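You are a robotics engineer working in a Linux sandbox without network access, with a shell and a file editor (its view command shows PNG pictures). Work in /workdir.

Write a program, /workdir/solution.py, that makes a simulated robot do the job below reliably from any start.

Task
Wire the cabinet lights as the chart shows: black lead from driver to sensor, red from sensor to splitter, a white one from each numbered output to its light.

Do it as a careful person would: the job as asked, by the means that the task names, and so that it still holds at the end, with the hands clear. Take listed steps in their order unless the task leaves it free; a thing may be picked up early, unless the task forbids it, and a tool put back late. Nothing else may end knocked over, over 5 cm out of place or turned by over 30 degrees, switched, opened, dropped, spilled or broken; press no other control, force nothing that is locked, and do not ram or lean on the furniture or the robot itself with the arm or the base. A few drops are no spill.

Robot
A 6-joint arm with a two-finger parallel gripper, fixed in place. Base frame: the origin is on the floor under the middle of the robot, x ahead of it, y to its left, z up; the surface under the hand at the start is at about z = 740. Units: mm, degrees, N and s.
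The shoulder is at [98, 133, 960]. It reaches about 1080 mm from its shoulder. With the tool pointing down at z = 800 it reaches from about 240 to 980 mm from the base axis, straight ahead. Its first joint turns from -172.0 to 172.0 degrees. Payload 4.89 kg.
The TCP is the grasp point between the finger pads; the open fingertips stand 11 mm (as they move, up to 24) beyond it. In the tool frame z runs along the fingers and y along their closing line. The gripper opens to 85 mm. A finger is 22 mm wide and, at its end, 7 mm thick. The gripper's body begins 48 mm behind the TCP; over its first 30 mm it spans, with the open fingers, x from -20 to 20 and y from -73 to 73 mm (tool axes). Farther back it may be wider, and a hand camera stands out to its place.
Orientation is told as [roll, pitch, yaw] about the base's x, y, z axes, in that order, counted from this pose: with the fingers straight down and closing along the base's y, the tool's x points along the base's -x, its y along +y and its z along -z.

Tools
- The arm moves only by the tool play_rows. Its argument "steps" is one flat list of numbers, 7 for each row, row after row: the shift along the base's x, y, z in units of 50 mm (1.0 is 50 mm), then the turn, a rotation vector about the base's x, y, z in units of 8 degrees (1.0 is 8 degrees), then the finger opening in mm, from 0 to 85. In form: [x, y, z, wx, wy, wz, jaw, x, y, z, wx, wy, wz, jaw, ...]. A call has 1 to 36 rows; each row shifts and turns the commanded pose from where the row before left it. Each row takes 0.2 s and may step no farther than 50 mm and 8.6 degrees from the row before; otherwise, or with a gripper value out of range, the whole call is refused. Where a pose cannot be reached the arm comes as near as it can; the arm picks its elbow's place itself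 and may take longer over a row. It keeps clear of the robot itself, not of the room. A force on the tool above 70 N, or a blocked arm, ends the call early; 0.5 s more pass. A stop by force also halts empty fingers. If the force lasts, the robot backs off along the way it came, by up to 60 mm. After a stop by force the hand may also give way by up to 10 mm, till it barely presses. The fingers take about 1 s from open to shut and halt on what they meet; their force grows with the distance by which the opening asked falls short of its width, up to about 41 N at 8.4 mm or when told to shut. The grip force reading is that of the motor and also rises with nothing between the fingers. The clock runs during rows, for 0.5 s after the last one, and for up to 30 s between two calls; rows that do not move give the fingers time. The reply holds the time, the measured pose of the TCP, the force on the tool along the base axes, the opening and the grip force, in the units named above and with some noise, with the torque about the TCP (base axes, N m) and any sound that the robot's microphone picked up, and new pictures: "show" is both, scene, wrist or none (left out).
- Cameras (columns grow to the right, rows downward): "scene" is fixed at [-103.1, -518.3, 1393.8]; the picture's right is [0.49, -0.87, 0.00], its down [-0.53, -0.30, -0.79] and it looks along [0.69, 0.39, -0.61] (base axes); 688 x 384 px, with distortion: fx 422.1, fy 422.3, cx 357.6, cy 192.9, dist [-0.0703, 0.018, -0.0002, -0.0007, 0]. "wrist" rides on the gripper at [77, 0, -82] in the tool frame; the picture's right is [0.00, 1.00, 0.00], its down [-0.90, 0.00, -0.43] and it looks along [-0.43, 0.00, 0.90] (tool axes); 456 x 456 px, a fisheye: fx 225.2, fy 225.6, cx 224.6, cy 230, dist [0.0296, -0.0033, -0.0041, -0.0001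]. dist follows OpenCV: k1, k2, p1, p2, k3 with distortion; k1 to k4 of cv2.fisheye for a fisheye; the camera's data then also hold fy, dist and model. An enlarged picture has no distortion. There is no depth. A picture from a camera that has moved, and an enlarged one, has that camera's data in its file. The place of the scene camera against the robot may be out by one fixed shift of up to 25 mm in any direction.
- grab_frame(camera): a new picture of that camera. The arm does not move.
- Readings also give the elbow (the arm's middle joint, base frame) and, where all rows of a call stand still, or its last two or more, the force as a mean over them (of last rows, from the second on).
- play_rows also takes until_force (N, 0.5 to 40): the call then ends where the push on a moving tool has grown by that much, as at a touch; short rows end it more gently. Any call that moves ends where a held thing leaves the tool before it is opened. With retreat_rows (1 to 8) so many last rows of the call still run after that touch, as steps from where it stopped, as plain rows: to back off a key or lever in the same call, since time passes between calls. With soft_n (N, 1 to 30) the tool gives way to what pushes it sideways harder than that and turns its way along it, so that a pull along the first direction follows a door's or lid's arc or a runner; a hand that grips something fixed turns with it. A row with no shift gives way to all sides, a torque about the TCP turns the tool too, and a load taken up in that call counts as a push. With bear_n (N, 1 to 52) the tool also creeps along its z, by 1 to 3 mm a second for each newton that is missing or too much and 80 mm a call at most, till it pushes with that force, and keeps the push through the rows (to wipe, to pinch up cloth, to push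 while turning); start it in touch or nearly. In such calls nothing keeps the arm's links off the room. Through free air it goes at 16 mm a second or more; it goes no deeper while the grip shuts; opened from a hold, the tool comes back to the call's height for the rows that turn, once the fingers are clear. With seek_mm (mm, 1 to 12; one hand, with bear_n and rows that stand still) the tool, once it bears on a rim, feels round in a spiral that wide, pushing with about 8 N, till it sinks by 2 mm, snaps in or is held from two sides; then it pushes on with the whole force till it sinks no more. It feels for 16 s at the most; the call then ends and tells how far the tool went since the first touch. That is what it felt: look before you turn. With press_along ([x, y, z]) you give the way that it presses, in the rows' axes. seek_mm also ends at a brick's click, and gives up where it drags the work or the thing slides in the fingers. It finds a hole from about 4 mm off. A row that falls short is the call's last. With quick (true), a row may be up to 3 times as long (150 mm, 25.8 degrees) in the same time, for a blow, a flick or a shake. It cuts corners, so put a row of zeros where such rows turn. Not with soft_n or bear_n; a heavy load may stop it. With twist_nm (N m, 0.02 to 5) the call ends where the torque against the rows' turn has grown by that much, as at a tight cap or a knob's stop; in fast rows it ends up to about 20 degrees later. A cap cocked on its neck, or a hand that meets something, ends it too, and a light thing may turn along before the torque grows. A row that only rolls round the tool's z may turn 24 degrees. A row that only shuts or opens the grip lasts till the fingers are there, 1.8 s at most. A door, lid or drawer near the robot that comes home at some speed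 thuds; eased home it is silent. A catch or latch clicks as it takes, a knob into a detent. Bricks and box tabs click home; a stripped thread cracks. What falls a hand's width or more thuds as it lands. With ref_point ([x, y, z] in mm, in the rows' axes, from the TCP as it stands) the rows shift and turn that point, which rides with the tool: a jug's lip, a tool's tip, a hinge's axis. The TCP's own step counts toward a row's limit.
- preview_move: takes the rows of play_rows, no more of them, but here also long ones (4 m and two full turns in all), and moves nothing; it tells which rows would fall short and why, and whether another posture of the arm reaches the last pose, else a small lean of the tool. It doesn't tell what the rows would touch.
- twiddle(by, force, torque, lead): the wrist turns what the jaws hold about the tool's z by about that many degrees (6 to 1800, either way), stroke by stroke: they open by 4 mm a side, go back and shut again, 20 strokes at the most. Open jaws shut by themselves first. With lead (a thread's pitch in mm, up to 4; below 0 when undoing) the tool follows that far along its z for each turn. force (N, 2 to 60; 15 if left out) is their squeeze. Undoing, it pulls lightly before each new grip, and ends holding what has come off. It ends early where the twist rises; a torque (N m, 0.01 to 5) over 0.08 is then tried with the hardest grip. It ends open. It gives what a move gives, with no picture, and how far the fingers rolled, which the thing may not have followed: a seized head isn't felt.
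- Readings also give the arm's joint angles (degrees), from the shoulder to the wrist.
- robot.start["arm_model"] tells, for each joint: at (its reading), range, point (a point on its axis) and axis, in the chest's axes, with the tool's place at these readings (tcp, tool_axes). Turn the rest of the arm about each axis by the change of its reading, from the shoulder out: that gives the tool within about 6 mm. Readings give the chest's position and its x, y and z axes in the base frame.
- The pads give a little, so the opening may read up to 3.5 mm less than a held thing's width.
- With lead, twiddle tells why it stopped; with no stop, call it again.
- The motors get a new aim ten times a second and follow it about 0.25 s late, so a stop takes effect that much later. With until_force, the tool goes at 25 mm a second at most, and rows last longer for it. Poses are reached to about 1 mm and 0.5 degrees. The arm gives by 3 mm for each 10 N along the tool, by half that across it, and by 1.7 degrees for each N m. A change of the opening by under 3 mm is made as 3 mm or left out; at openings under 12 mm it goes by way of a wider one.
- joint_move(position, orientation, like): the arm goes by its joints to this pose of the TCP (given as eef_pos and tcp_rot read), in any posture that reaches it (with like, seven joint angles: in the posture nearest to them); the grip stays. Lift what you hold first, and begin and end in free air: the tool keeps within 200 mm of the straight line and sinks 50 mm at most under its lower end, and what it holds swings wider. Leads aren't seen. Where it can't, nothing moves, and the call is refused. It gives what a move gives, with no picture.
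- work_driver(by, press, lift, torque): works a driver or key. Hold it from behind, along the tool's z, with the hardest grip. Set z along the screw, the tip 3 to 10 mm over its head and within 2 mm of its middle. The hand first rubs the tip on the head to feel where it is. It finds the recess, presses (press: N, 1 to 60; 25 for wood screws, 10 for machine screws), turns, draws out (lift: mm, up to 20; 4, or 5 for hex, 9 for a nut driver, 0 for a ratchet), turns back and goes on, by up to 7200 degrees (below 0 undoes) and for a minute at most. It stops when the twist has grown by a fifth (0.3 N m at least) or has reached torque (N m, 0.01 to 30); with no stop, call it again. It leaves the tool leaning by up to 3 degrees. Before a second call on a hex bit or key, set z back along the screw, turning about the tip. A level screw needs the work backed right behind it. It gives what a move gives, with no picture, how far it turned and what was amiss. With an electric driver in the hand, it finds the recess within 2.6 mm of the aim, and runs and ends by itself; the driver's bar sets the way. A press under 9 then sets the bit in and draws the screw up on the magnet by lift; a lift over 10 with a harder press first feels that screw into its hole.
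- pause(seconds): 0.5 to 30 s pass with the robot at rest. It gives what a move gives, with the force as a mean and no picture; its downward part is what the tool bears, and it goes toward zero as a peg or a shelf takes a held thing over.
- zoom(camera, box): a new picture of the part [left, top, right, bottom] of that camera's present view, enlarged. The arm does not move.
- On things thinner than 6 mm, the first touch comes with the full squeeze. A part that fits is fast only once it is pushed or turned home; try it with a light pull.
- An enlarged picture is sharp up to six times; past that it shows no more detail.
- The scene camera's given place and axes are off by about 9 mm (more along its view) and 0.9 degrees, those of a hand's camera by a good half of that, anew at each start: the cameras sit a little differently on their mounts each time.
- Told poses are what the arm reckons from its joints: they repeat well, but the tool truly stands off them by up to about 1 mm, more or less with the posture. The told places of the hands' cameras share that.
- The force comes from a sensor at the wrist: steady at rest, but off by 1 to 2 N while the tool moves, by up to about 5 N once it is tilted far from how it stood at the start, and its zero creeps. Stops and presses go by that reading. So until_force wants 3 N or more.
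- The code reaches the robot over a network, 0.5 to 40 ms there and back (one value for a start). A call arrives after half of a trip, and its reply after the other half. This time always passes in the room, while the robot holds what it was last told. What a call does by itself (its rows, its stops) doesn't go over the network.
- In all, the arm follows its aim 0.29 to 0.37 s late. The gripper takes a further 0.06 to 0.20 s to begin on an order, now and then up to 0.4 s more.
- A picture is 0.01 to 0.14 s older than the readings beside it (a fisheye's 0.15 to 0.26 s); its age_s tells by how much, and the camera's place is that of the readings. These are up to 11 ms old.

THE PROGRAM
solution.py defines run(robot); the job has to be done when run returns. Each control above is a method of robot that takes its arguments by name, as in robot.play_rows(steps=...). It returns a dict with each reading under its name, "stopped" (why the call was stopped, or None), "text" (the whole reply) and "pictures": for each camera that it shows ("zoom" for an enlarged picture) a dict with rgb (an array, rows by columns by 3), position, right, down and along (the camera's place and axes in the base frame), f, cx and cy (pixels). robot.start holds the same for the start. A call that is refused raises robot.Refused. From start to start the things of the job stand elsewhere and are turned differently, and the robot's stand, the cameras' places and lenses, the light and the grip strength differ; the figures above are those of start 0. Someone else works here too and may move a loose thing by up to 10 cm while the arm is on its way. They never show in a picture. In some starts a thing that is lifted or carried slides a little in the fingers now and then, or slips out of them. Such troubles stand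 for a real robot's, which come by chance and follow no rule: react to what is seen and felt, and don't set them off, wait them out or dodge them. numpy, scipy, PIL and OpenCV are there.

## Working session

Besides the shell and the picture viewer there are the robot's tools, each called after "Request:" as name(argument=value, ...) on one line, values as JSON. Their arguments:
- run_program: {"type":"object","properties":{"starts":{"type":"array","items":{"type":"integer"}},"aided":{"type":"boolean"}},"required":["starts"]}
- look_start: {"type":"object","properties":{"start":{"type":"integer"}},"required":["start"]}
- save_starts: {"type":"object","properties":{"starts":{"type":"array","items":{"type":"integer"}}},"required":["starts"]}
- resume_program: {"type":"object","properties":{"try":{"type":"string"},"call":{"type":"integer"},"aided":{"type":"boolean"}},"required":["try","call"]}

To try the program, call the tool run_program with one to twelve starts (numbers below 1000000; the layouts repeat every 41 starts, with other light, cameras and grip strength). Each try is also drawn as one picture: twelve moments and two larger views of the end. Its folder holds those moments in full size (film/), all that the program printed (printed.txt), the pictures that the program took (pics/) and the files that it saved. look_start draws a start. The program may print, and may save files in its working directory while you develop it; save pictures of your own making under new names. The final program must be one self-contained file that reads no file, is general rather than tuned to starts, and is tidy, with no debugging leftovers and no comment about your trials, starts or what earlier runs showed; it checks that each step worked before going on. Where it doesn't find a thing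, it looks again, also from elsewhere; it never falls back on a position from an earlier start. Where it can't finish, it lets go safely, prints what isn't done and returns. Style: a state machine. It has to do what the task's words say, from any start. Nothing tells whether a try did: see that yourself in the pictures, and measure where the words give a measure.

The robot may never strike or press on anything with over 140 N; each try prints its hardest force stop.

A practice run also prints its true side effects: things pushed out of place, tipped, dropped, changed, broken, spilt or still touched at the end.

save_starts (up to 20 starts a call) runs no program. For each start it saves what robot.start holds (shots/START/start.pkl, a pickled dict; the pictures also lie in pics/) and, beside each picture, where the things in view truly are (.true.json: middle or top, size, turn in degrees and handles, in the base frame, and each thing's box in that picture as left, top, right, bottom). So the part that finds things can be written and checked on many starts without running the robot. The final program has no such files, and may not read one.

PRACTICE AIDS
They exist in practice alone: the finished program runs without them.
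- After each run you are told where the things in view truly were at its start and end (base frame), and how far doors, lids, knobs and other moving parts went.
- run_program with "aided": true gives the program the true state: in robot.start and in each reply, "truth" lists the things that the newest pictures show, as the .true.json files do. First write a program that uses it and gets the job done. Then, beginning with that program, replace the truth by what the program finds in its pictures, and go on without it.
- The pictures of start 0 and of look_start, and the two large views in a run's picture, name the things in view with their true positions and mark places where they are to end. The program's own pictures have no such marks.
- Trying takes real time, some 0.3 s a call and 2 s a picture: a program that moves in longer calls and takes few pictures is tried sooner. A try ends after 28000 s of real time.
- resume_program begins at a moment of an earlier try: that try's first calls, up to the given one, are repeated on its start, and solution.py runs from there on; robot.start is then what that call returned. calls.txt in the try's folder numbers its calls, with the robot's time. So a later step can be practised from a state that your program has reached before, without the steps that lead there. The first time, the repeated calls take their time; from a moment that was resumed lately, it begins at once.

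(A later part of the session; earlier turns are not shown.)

View /workdir/dev/v.png

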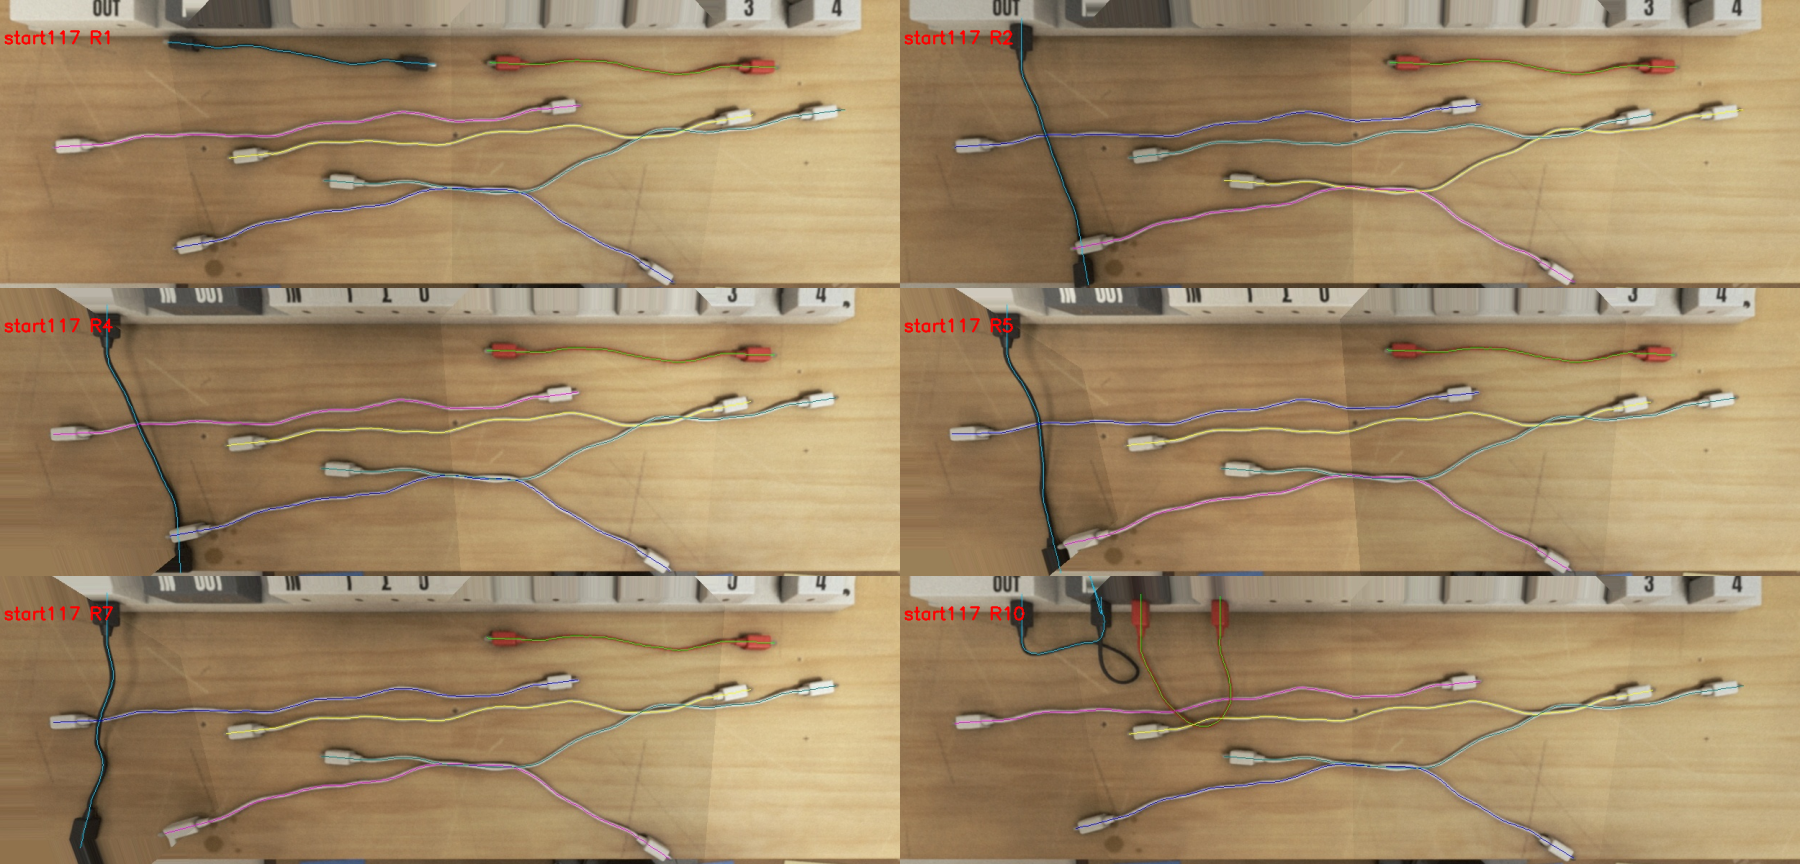

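```bash
cd /workdir; wc -l src/*.py src_v2/*.py; cat build.sh; cat src/a_head.py
```

```text
   180 src/a_head.py
    90 src/b_rail.py
   267 src/c_leads.py
   144 src/e_hand.py
   305 src/f_plan.py
   371 src/g_job.py
    14 src/z_collect.py
    65 src/z_dev.py
   178 src_v2/a_head.py
    90 src_v2/b_rail.py
   267 src_v2/c_leads.py
   144 src_v2/e_hand.py
   281 src_v2/f_plan.py
   378 src_v2/g_job.py
    14 src_v2/z_collect.py
    64 src_v2/z_dev.py
  2852 total
#!/bin/sh
cd /workdir; cat src/[a-g]_*.py > solution.py; [ "$1" = dev ] && cat src/z_dev.py >> solution.py; python -m py_compile solution.py
"""Wire the cabinet lights: twelve barrel plugs go into the sockets of a rail.

Positions are kept in the rail frame: the origin is on the table under the driver's socket,
x runs along the rail towards the lights, y points into the sockets and z is up (mm, degrees).
"""
import itertools
from collections import Counter
from dataclasses import dataclass, field, replace
from enum import Enum, auto
from functools import lru_cache

import cv2
import numpy as np
from scipy.optimize import least_squares, linear_sum_assignment
from scipy.spatial import cKDTree
from scipy.spatial.transform import Rotation

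# The rail and its sockets.
TABLE_Z = 740.0
SOCKET_Z = 37.5
SOCKET_X = {
    "driver out": 0.0, "sensor in": 80.0, "sensor out": 120.0, "splitter in": 200.0,
    "output 1": 253.0, "output 2": 289.0, "output 3": 325.0, "output 4": 361.0,
    "light 1": 450.0, "light 2": 535.0, "light 3": 620.0, "light 4": 705.0,
}
RAIL_ENDS = (-115.0, 775.0)
RAIL_HEIGHT = 60.0
FACING = 90.0
TABLE_EDGE = -272.0

# The leads.
COLOURS = ("black", "red", "white")
CABLE_LENGTH = {"black": 212.0, "red": 235.0, "white": 500.0}
CABLE_Z = 2.0
PLUG_Z = 7.0
BODY = 13.0
SLEEVE = 23.0
CHART = [("black", "driver out", "sensor in"), ("red", "sensor out", "splitter in"),
         *(("white", f"output {n}", f"light {n}") for n in (1, 2, 3, 4))]

# The hand.
ARM_ROOT = np.array([60.0, 0.0, 960.0])
MAST = np.array([-183.0, -111.0, 0.0])
BITE = 19.0
HOVER = 80.0
CARRY_Z = 58.0
SURVEY_EYES = np.array([[340.0, -120.0, 400.0], [220.0, -125.0, 380.0], [470.0, -125.0, 380.0]])
SIGHTING_STATIONS = [
    ((290, -130, 260), 90, [(190, 370), (440, 630), (-10, 210)]),
    ((380, -100, 210), 150, [(240, 460)]),
    ((580, -85, 180), 90, [(440, 540), (610, 710)]),
    ((230, -100, 210), 30, [(190, 370)]),
    ((130, -85, 180), 90, [(-10, 10), (190, 300)]),
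]
MIDDLE = np.array([380.0, -190.0, 0.0])
TAIL_X = {"black": range(60, 181, 20), "red": range(200, 321, 20), "white": range(130, 351, 20)}
MOST_ROUNDS = 60

UP = np.array([0.0, 0.0, 1.0])
FAR_AWAY = np.array([-1e4, 1e4, 99.0, 0.0])
TOOL_DOWN = np.diag([-1.0, 1.0, -1.0])


# ---------------------------------------------------------------- geometry

def unit(degrees):
    """Level unit vector with this heading."""
    angle = np.radians(degrees)
    return np.stack([np.cos(angle), np.sin(angle), np.zeros_like(angle)], axis=-1)


def heading_of(vector):
    return np.degrees(np.arctan2(vector[..., 1], vector[..., 0]))


def wrap(degrees):
    return (degrees + 180.0) % 360.0 - 180.0


def attitude(angles):
    """Rotation by heading, then roll about that heading, then pitch (nose down is positive)."""
    return Rotation.from_euler("ZXY", angles, degrees=True).as_matrix()


def tool_axes(angles):
    return attitude(angles) @ TOOL_DOWN


@dataclass
class Frame:
    """A level frame on the table, given by its origin and heading in the base frame."""
    x: float = 0.0
    y: float = 0.0
    heading: float = 0.0
    z: float = TABLE_Z

    @property
    def axes(self):
        return attitude([self.heading, 0.0, 0.0])

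    def to_base(self, points):
        return np.asarray(points, float) @ self.axes.T + [self.x, self.y, self.z]

    def from_base(self, points):
        return (np.asarray(points, float) - [self.x, self.y, self.z]) @ self.axes


@dataclass
class View:
    """A picture with its camera; the rows of `axes` are right, down and along."""
    rgb: np.ndarray
    position: np.ndarray
    axes: np.ndarray
    focal: np.ndarray
    centre: np.ndarray
    model: str
    dist: np.ndarray

    @classmethod
    def of(cls, picture):
        u, _, vt = np.linalg.svd(np.array([picture[k] for k in ("right", "down", "along")], float))
        return cls(np.asarray(picture["rgb"]), np.array(picture["position"], float), u @ vt,
                   np.array([picture["f"], picture.get("fy", picture["f"])], float),
                   np.array([picture["cx"], picture["cy"]], float) - 0.5,
                   picture.get("model", "pinhole"), np.array(picture.get("dist", []), float))

    def seated(self, mount):
        """The view with its mounting error (shift and turn in camera axes) taken out."""
        turn = Rotation.from_rotvec(mount[3:], degrees=True).as_matrix()
        return replace(self, position=self.position + mount[:3] @ self.axes, axes=turn.T @ self.axes)

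    def within(self, frame):
        return replace(self, position=frame.from_base(self.position), axes=self.axes @ frame.axes)

    def project(self, points):
        q = (np.asarray(points, float) - self.position) @ self.axes.T
        k = self.dist
        if self.model == "fisheye":
            r = np.maximum(np.hypot(q[..., 0], q[..., 1]), 1e-9)
            t = np.arctan2(r, q[..., 2])
            scale = t * np.polyval([k[3], k[2], k[1], k[0], 1.0], t * t) / r
        else:
            scale = 1.0 / np.maximum(q[..., 2], 1e-3)
            if len(k):
                r2 = np.minimum((q[..., 0] ** 2 + q[..., 1] ** 2) * scale ** 2, 2.0)
                scale = scale * np.polyval([k[4], k[1], k[0], 1.0], r2)
        return q[..., :2] * scale[..., None] * self.focal + self.centre

    def locate(self, pixels, z):
        """The points at height z that these pixels of an undistorted picture show."""
        flat = (np.asarray(pixels, float) - self.centre) / self.focal
        rays = flat @ self.axes[:2] + self.axes[2]
        return self.position + rays * ((z - self.position[2]) / rays[..., 2])[..., None]

    def margin(self, pixels):
        """How far these pixels lie inside the picture."""
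        height, width = self.rgb.shape[:2]
        x, y = pixels[..., 0], pixels[..., 1]
        inside = np.minimum(np.minimum(x, width - 1 - x), np.minimum(y, height - 1 - y))
        if self.model == "fisheye":
            inside = np.minimum(inside, 0.53 * width - np.hypot(x - self.centre[0], y - self.centre[1]))
        return inside

    def sample(self, points, image=None):
        """The picture (or an image made from it) on a grid of points, and each one's margin."""
        pixels = np.clip(self.project(points), -1e4, 1e4).astype(np.float32)
        image = self.rgb if image is None else image
        values = cv2.remap(image, pixels, None, cv2.INTER_LINEAR, borderMode=cv2.BORDER_REPLICATE)
        return values, self.margin(pixels)


def level_grid(xs, ys, z):
    x, y = np.meshgrid(xs, ys)
    return np.stack([x, y, np.full_like(x, z)], axis=-1)


def blur(image, sigma):
    return cv2.GaussianBlur(image, (0, 0), sigma)
```

```bash
cd /workdir; cat src/c_leads.py
```

```text
# ---------------------------------------------------------------- seeing the leads

@dataclass(eq=False)
class Plug:
    """A plug by the middle of its body; `cable` runs from its sleeve to that of its mate.

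    `reverse` is the same plug read the other way round, where the picture allows that too;
    `play` is how far from its position the next look may find it.
    """
    colour: str
    position: np.ndarray
    heading: float
    score: float = 1.0
    socket: str = ""
    name: object = field(default_factory=object)
    reverse: "Plug" = None
    mate: "Plug" = None
    cable: np.ndarray = None
    margin: float = 0.0
    play: float = 4.0

    @classmethod
    def seated(cls, colour, socket, name):
        return cls(colour, np.array([SOCKET_X[socket], -BODY, SOCKET_Z]), FACING, socket=socket, name=name)

    def at(self, along):
        return self.position + np.multiply.outer(along, unit(self.heading))


def ramp(values, low, high):
    return np.clip((values - low) / (high - low), 0.0, 1.0)


def lead_masks(rgb, table):
    """How black, red and white each pixel is, judged against the wood around it."""
    def spread(image):
        small = cv2.resize(image, None, fx=0.125, fy=0.125, interpolation=cv2.INTER_AREA)
        return cv2.resize(blur(small, 4) + 0.02 * blur(small, 16), image.shape[1::-1])

    log = np.log(blur(rgb.astype(np.float32), 0.7) + 8.0)
    warm, ruddy = log[..., 0] - log[..., 2], log[..., 0] - log[..., 1]
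    wood = table & (warm > np.percentile(warm[table], 70) - 0.2) & (ruddy < np.median(ruddy[table]) + 0.2)
    wood = wood.astype(np.float32)
    r, g, b = np.moveaxis(log - spread(log * wood[..., None]) / (spread(wood)[..., None] + 1e-9), -1, 0)
    grey, dark = ramp(b - r, 0.08, 0.28), ramp(-g, 0.25, 0.55)
    black = cv2.dilate(grey * dark, cv2.getStructuringElement(cv2.MORPH_CROSS, (3, 3)))
    sheen = cv2.morphologyEx(black, cv2.MORPH_CLOSE, np.ones((27, 27), np.uint8)) * grey * ramp(-g, -0.15, 0.05)
    return np.stack([np.maximum(black, sheen), ramp(r - g, 0.15, 0.45), grey * (1 - np.maximum(dark, sheen))], axis=-1)


def top_view(views, low, high, cell):
    """Pictures taken from one point, joined into one of the table as seen straight down.

    Its channels tell how black, red and white a spot is, and whether it was seen.
    """
    grid = level_grid(np.arange(low[0], high[0], cell), np.arange(high[1], low[1], -cell), 0.0)
    table = (grid[..., 1] > TABLE_EDGE + 3) & (grid[..., 1] < -2)
    table[:, [0, -1]] = False
    image = np.zeros(grid.shape[:2] + (4,), np.float32)
    deepest = np.zeros(grid.shape[:2])
    for view in views:
        rgb, margin = view.sample(grid)
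        better = table & (margin > deepest)
        if better.sum() > 100:
            image[better, :3], image[better, 3] = lead_masks(rgb, table & (margin > 0))[better], 1.0
            deepest[better] = margin[better]
    eye = views[0].position
    return View(image, eye, np.diag([1.0, -1.0, -1.0]), np.full(2, eye[2] / cell),
                np.array([eye[0] - low[0], high[1] - eye[1]]) / cell, "pinhole", np.zeros(0))


def plug_fit(top, own, poses):
    """How well a lying plug explains the mask `own`, for each pose (x, y, heading, added width)."""
    centre = np.c_[poses[:, :2], np.full(len(poses), PLUG_Z)]
    ahead, left = unit(poses[:, 2]), unit(poses[:, 2] + 90)
    slant = (centre - top.position) / (top.position[2] - PLUG_Z)
    lean_x, lean_y = (np.sum(slant * axis, axis=1, keepdims=True) for axis in (ahead, left))
    long, wide = (half + 5 * abs(lean) + 2 * np.hypot(1, lean) for half, lean in ((11, lean_x), (5, lean_y)))
    wide = wide + np.clip(poses[:, 3:], -1.0, 3.0)

    def mean(x, y):
        x, y = np.broadcast_arrays(x + 0 * long, y)
        return top.sample(centre[:, None] + x[..., None] * ahead[:, None] + y[..., None] * left[:, None], own)[0].mean(1)

    run, side = np.repeat([-8.0, -4.0, 0.0, 4.0, 8.0], 2), np.tile([-1.0, 1.0], 5)
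    run = run + 5 * lean_x * side * np.clip(3 * lean_y, -1, 1)
    end, corner = np.repeat([-1.0, 1.0], 2), np.tile([-1.0, 1.0], 2)
    drift = 5 * lean_y * end * np.clip(3 * lean_x, -1, 1)
    flanks = mean(run, side * (wide - 1.3)), mean(run, side * (wide + 1.3))
    ends = (mean(end * (long - 1.3), 4.0 * corner + drift),
            mean(end * (long + 1.5), (5.6 - 0.6 * end) * corner + drift))
    sleeve = mean(np.array([-20.0, -20.0, -22.0, -26.0, -29.0, -32.0]), np.array([-2.5, 2.5, 0, 0, 0, 0]))
    beyond = mean(np.array([26.0, 29.0, 32.0]), 0.0)
    body = mean(np.tile([-9.0, -3.0, 3.0, 9.0], 2), np.repeat([-2.5, 2.5], 4))
    return (0.4 * flanks[0] - 0.3 * flanks[1] + 0.3 * ends[0] - 0.25 * ends[1]
            + 0.3 * sleeve - 0.15 * beyond + 0.5 * (body - 1) - 0.02 * abs(poses[:, 3]))


def find_plugs(top, colour):
    """The plugs of this colour that lie in the top view, the clearest first."""
    cell = top.position[2] / top.focal[0]
    own, seen = top.rgb[..., COLOURS.index(colour)], top.rgb[..., 3]
    own = cv2.morphologyEx(own, cv2.MORPH_CLOSE, np.ones((int(2 / cell) | 1,) * 2, np.uint8))
    solid = (own > 0.4) | (seen < 0.5) & (blur(own, 4 / cell) > 0.15)
    depth = cv2.distanceTransform(solid.astype(np.uint8), cv2.DIST_L2, 5) * cell * (own > 0.4)
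    stride = int(round(2.0 / cell))
    spots = top.locate(np.argwhere(depth[::stride, ::stride] > 4.5)[:, ::-1] * stride, PLUG_Z)
    if not len(spots):
        return []
    own = blur(own + 0.5 * (1 - seen), 0.6 / cell)
    poses = np.array([(x, y, heading, 0.0) for x, y, _ in spots for heading in range(-180, 180, 10)])
    scores = np.concatenate([plug_fit(top, own, part) for part in np.array_split(poses, len(poses) // 20000 + 1)])
    nudges = np.array(list(itertools.product((-1, 0, 1), (-1, 0, 1), (-5, 0, 5), (-1, 0, 1))), float)

    def settle(pose):
        for size in (2.0, 1.0, 1.0, 0.5, 0.5, 0.25):
            fits = plug_fit(top, own, pose + size * nudges)
            pose = pose + size * nudges[fits.argmax()]
        return Plug(colour, np.array([pose[0], pose[1], PLUG_Z]), wrap(pose[2]), float(fits.max()))

    plugs = []
    while scores.max() > 0.3:
        pose = poses[scores.argmax()]
        plug, reverse = sorted((settle(pose), settle(pose + [0, 0, 180, 0])), key=lambda p: -p.score)
        plug.reverse = reverse if reverse.score > plug.score - 0.25 else None
        plugs.append(plug)
        offsets = poses[:, :2] - pose[:2]
        scores[(abs(offsets @ unit(pose[2])[:2]) < 20) & (abs(offsets @ unit(pose[2] + 90)[:2]) < 11)] = -1
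    return sorted((p for p in plugs if p.score > 0.42), key=lambda p: -p.score)


def cable_costs(top, colour):
    """For each pixel, the cost of a step of this colour's cable through it."""
    cell = top.position[2] / top.focal[0]
    own, others = top.rgb[..., COLOURS.index(colour)], top.rgb[..., :3].sum(axis=-1)

    def depth(mask):
        return cv2.distanceTransform((mask > 0.5).astype(np.uint8), cv2.DIST_L2, 5) * cell

    on_own = 3.0 * (1 - np.minimum(blur(depth(own), 0.5 / cell) / 1.7, 1)) ** 2
    hidden = 0.6 + 2.4 * (1 - np.minimum(blur(depth(others), 0.5 / cell) / 1.7, 1)) ** 2
    unseen = np.linspace(0.9, 0.3, len(own))[:, None]
    return np.where(top.rgb[..., 3] > 0.5, np.minimum(on_own, hidden), unseen).astype(np.float32)


def droop(run, plug):
    """Height of a cable at this distance from a plug's sleeve."""
    share = np.clip(run / (135.0 if plug.socket else 30.0), 0, 1)
    return CABLE_Z + (plug.position[2] - CABLE_Z) * (1 - share * share * (3 - 2 * share))


def follow_cable(top, costs, plug, ends):
    """Beam search along the cable of a plug: the cheapest way (cost, points) to each of the ends.

    The entry for None is the cheapest way of the lead's length, wherever it ends.
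    """
    step, length = 5.0, CABLE_LENGTH[plug.colour]
    turns = np.array([-26.0, -17.0, -10.0, -4.5, 0.0, 4.5, 10.0, 17.0, 26.0])
    aside = np.arange(-4.5, 5.0, 1.5)
    points = plug.at(-SLEEVE) + aside[:, None] * unit(plug.heading + 90)
    headings, total = np.full(len(aside), plug.heading + 180.0), (aside / 3.0) ** 2
    stages, ways = [(points, None)], {}

    def way_to(index):
        way = []
        for stage_points, parents in reversed(stages):
            way.append(stage_points[index])
            index = index if parents is None else parents[index]
        return np.array(way[::-1])

    for run in np.arange(step, length + 45.0, step):
        headings = headings[:, None] + turns
        z = droop(run, plug)
        if ends and all(end.socket for end in ends):
            z = max(z, droop(length - run, ends[0]))
        rise = z - points[0, 2]
        moves = np.sqrt(step ** 2 - rise ** 2) * unit(headings) + rise * UP
        misfit = sum(top.sample(points[:, None] + share * moves, costs)[0] for share in (0.5, 1.0)) / 2
        total = (total[:, None] + misfit + (turns / 22.0) ** 2).ravel()
        points, headings = (points[:, None] + moves).reshape(-1, 3), headings.ravel()
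        order = np.argsort(total)
        order = order[total[order] < total[order[0]] + 16.0]
        cells = np.round(np.c_[points[order, :2] / 1.5, headings[order] % 360 / 9.0]).astype(np.int64)
        keep = order[np.sort(np.unique(cells @ [1 << 24, 1 << 8, 1], return_index=True)[1])[:1500]]
        points, headings, total = points[keep], headings[keep], total[keep]
        stages.append((points, keep // len(turns)))
        if run <= length < run + step:
            ways[None] = total[0], way_to(0)
        for end in ends if run > length - 60.0 else ():
            offsets = top.locate(top.project(end.at(-SLEEVE)), z) - points
            ahead, aside = offsets @ unit(end.heading), offsets @ unit(end.heading + 90)
            slack = 7.0 if plug.socket or end.socket else 5.0
            cost = (total + (aside / 3.0) ** 2 + (wrap(headings - end.heading) / 35.0) ** 2
                    + 0.5 * ((run + ahead - length) / slack) ** 2 + 99.0 * (abs(ahead - 3.0) > 3.5))
            if cost.min() < ways.get(end, (90.0,))[0]:
                ways[end] = cost.min(), np.vstack([way_to(cost.argmin()), end.at(-SLEEVE)])
    return ways


def recognise(plugs, earlier):
    """Hand on the names of the earlier plugs to those that can hardly be any others."""
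    if not plugs or not earlier:
        return
    gaps = np.array([[np.linalg.norm(new.position - old.position) for new in plugs] for old in earlier])
    play = np.array([[old.play] for old in earlier])
    costs = 1.5 * np.log1p((gaps / play) ** 2) + 2.0 * np.log(play / 4.0) + [6.0 * (1 - p.score) for p in plugs]
    costs = np.c_[costs, np.full((len(earlier), len(earlier)), 17.0)]
    chosen = linear_sum_assignment(costs)
    for old, new in zip(*chosen):
        barred = costs.copy()
        barred[old, new] = 99.0
        if new < len(plugs) and barred[linear_sum_assignment(barred)].sum() > costs[chosen].sum() + 3.0:
            plugs[new].name = earlier[old].name


def cheapest_pairs(plugs, count, prices, barred=None):
    """The cheapest `count` leads (total, pairs) from these plugs; a lead's second plug may be None."""
    @lru_cache(None)
    def solve(left, wanted):
        if not wanted or not left:
            return (np.inf if wanted or any(plug.socket for plug in left) else 0.0), ()
        first, rest = left[0], left[1:]
        options = [(np.inf, ()) if first.socket else solve(rest, wanted)]
        for other in rest + (None,):
            if (first, other) != barred:
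                total, pairs = solve(tuple(plug for plug in rest if plug is not other), wanted - 1)
                options.append((total + prices[first, other], pairs + ((first, other),)))
        return min(options, key=lambda option: option[0])

    return solve(tuple(plugs), count)


def pair_up(top, costs, plugs, count, bonds):
    """The plugs of `count` leads, each with its mate and cable, by the cheapest set of traced cables.

    `bonds` holds how sure earlier looks were of each pair of names; it is brought up to date.
    A mate that is out of sight is put at the end of its cable, with a score of zero.
    """
    readings = {reading: plug for plug in plugs for reading in (plug, plug.reverse) if reading}
    traced = {}
    for start, plug in readings.items():
        ends = [end for end, other in readings.items() if other is not plug and not other.socket]
        for end, (cost, way) in follow_cable(top, costs, start, ends).items():
            other = readings.get(end)
            cost += 50.0 * (2.0 - start.score - end.score) if end else 50.0 * (1.0 - start.score) + 130.0
            if cost < traced.get((plug, other), (np.inf,))[0]:
                traced[plug, other], traced[other, plug] = (cost, start, way), (cost, end, way[::-1])
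    prices = {(plug, None): traced[plug, None][0] for plug in plugs}
    for a, b in itertools.combinations(plugs, 2):
        untraced = np.inf if a.socket and b.socket else 90.0 + 130.0 * (2.0 - a.score - b.score)
        prices[a, b] = traced.get((a, b), (untraced,))[0] - bonds.get(frozenset((a.name, b.name)), 0.0)
    least, pairs = cheapest_pairs(plugs, min(count, len(plugs)), prices)
    found = []
    for a, b in pairs:
        margin = cheapest_pairs(plugs, len(pairs), prices, (a, b))[0] - least
        for plug, mate in ((a, b), (b, a)) if b else ((a, b),):
            _, reading, plug.cable = traced.get((plug, mate), traced[plug, None])
            plug.position, plug.heading, plug.mate, plug.margin = reading.position, reading.heading, mate, margin
        if b:
            bonds[frozenset((a.name, b.name))] = min(0.45 * margin, 50.0)
        else:
            heading = heading_of(a.cable[-1] - a.cable[-4])
            a.mate = Plug(a.colour, a.cable[-1] + SLEEVE * unit(heading), heading, 0.0, mate=a, cable=a.cable[::-1])
        found += [a, a.mate]
    return found
```

```bash
cd /workdir; cat src/e_hand.py
```

```text
# ---------------------------------------------------------------- the arm and its camera

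class Hand:
    """Moves the tool and takes pictures, all in the rail frame."""

    def __init__(self, robot):
        self.robot = robot
        self.reading = robot.start
        self.rail = Frame()
        self.mount = np.zeros(6)
        self.jaw = 85.0
        self.heard = ""             # the sounds of the last move
        self.popped = False         # whether a plug has been heard to come out
        self.lens = View.of(robot.start["pictures"]["wrist"])
        position, axes = np.array(self.reading["eef_pos"], float), self._told_attitude() @ TOOL_DOWN
        self.lens = replace(self.lens, position=(self.lens.position - position) @ axes, axes=self.lens.axes @ axes)
        self._aim_at_reading()

    def _told_attitude(self):
        return Rotation.from_euler("xyz", self.reading["tcp_rot"], degrees=True).as_matrix()

    def _aim_at_reading(self):
        self._aim = np.array(self.reading["eef_pos"], float)
        self._aim_angles = Rotation.from_matrix(self._told_attitude()).as_euler("ZXY", degrees=True)
        joints = self.reading["joint angles"]
        wound = joints[0] - joints[-1]
        self._aim_angles[0] = wound + wrap(self._aim_angles[0] - wound)

    @property
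    def position(self):
        return self.rail.from_base(self.reading["eef_pos"])

    @property
    def axes(self):
        return self.rail.axes.T @ self._told_attitude() @ TOOL_DOWN

    @property
    def aim(self):
        return self.rail.from_base(self._aim)

    @property
    def angles(self):
        return self._aim_angles - [self.rail.heading, 0.0, 0.0]

    @property
    def force(self):
        return np.array(self.reading.get("mean force", self.reading["wrist_force"])) @ self.rail.axes

    @property
    def width(self):
        return self.reading["width"]

    def posture(self, positions, angles):
        """The room to spare (mm) and the last joint's angle, for the tool at these positions.

        The room ends where the arm is stretched out, folded up or against the mast on its stand.
        """
        along = self.rail.axes @ tool_axes(angles)[:, 2]
        wrist = self.rail.to_base(positions) - 242.0 * along - ARM_ROOT
        radius = np.maximum(np.hypot(wrist[..., 0], wrist[..., 1]), 135.0)
        swing = np.degrees(np.arctan2(wrist[..., 1], wrist[..., 0]) - np.arcsin(134.0 / radius))
        ahead, side = unit(swing), unit(swing + 90)
        link = np.cross(along, side)
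        arm = wrist - 134.0 * side - 100.0 * link / np.linalg.norm(link, axis=-1, keepdims=True)
        span = np.linalg.norm(arm, axis=-1)
        bend = np.arccos(np.clip((425.0 ** 2 + span ** 2 - 392.0 ** 2) / (850.0 * span), -1, 1))
        elbow = 425.0 * np.cos(np.arctan2(arm[..., 2], np.sum(arm * ahead, axis=-1)) + bend)
        to_mast = np.hypot(np.maximum(elbow - ahead @ MAST + 5.0, 0), side @ MAST - 7.0)
        spare = np.min([803.0 - span, span - 200.0, 2.0 * (to_mast - 157.0)], axis=0)
        return spare, wrap(swing - self.rail.heading - angles[0])

    def reaches(self, positions, angles):
        spare, twist = self.posture(positions, angles)
        return bool(np.all(spare > 0) and np.all(abs(twist) < 163.0))

    def move(self, position=None, angles=None, jaw=None, step=40.0, turn=7.5, rest=0, **limits):
        """Go straight to a pose, `step` mm a row; tell whether the move ran to its end."""
        self.jaw = self.jaw if jaw is None else float(jaw)
        goal = self._aim if position is None else self.rail.to_base(position)
        goal_angles = self._aim_angles
        if angles is not None:
            twist = self.posture(self.rail.from_base(goal), angles)[1]
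            wound = np.degrees(np.arctan2(goal[1], goal[0] - 60.0)) - 10.0 - twist
            goal_angles = np.array([wound + wrap(angles[0] + self.rail.heading - wound), *angles[1:]])
        shift, change = goal - self._aim, goal_angles - self._aim_angles
        count = int(max(1, np.ceil(np.linalg.norm(shift) / step), np.ceil(np.linalg.norm(change) / turn)))
        stages = Rotation.from_euler("ZXY", np.linspace(self._aim_angles, goal_angles, count + 1), degrees=True)
        turns = (stages[1:] * stages[:-1].inv()).as_rotvec(degrees=True)
        rows = [[*shift / count / 50.0, *w / 8.0, self.jaw] for w in turns] + [[0.0] * 6 + [self.jaw]] * rest
        self.heard = ""
        for first in range(0, len(rows), 36):
            self.reading = self.robot.play_rows(steps=np.ravel(rows[first:first + 36]).tolist(), **limits)
            self.heard += str(self.reading.get("heard", ""))
            self.popped |= "pop" in self.heard
            if self.reading["stopped"] or "out of reach" in self.reading["text"]:
                self._aim_at_reading()
                return False
        self._aim, self._aim_angles = goal, goal_angles
        return True

    def settle(self, position=None, angles=None, **options):
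        """Move in free air and come to rest; later moves count from where the tool is measured."""
        arrived = self.move(position, angles, rest=2, **options)
        self._aim_at_reading()
        return arrived

    def camera(self):
        """The hand camera as it stands now, in the rail frame."""
        lens = self.lens.seated(self.mount)
        return replace(lens, position=self.position + self.axes @ lens.position, axes=lens.axes @ self.axes.T)

    def corrected(self, view):
        return view.seated(self.mount).within(self.rail)

    def wide(self):
        return View.of(self.robot.grab_frame(camera="wrist")["pictures"]["wrist"])

    def zoom(self, points):
        """An enlarged picture, as told, that takes in these points."""
        camera, lens = self.camera(), self.lens
        q = (np.reshape(points, (-1, 3)) - camera.position) @ camera.axes.T
        flat = q[:, :2] / np.maximum(q[:, 2:], 0.3 * np.linalg.norm(q, axis=1, keepdims=True))
        window = np.r_[flat.min(axis=0), flat.max(axis=0)]

        def spanned(box):
            corners = (np.array(list(itertools.product(box[0::2], box[1::2]))) - lens.centre) / lens.focal
            bent = np.linalg.norm(corners, axis=1, keepdims=True) + 1e-9
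            corners = corners / bent * np.tan(np.minimum(bent / (1 + lens.dist[0] * bent ** 2), 1.4))
            return np.r_[corners.min(axis=0), corners.max(axis=0)]

        size = np.array(lens.rgb.shape[1::-1], float)
        pixels = camera.project(np.reshape(points, (-1, 3)))
        box = least_squares(lambda b: spanned(b) - window, np.r_[pixels.min(axis=0), pixels.max(axis=0)]).x
        middle = np.clip((box[:2] + box[2:]) / 2, 14, size - 14)
        half = np.maximum(abs(box[2:] - box[:2]) / 2, 12)
        box = np.clip(np.r_[middle - half, middle + half], 0, np.r_[size, size])
        return View.of(self.robot.zoom(camera="wrist", box=box.tolist())["pictures"]["zoom"])

    def look_from(self, eye, heading=FACING, pitch=0.0):
        """Bring the camera to this point."""
        angles = (heading, 0.0, pitch)
        return self.settle(eye - tool_axes(angles) @ self.lens.seated(self.mount).position, angles)
```

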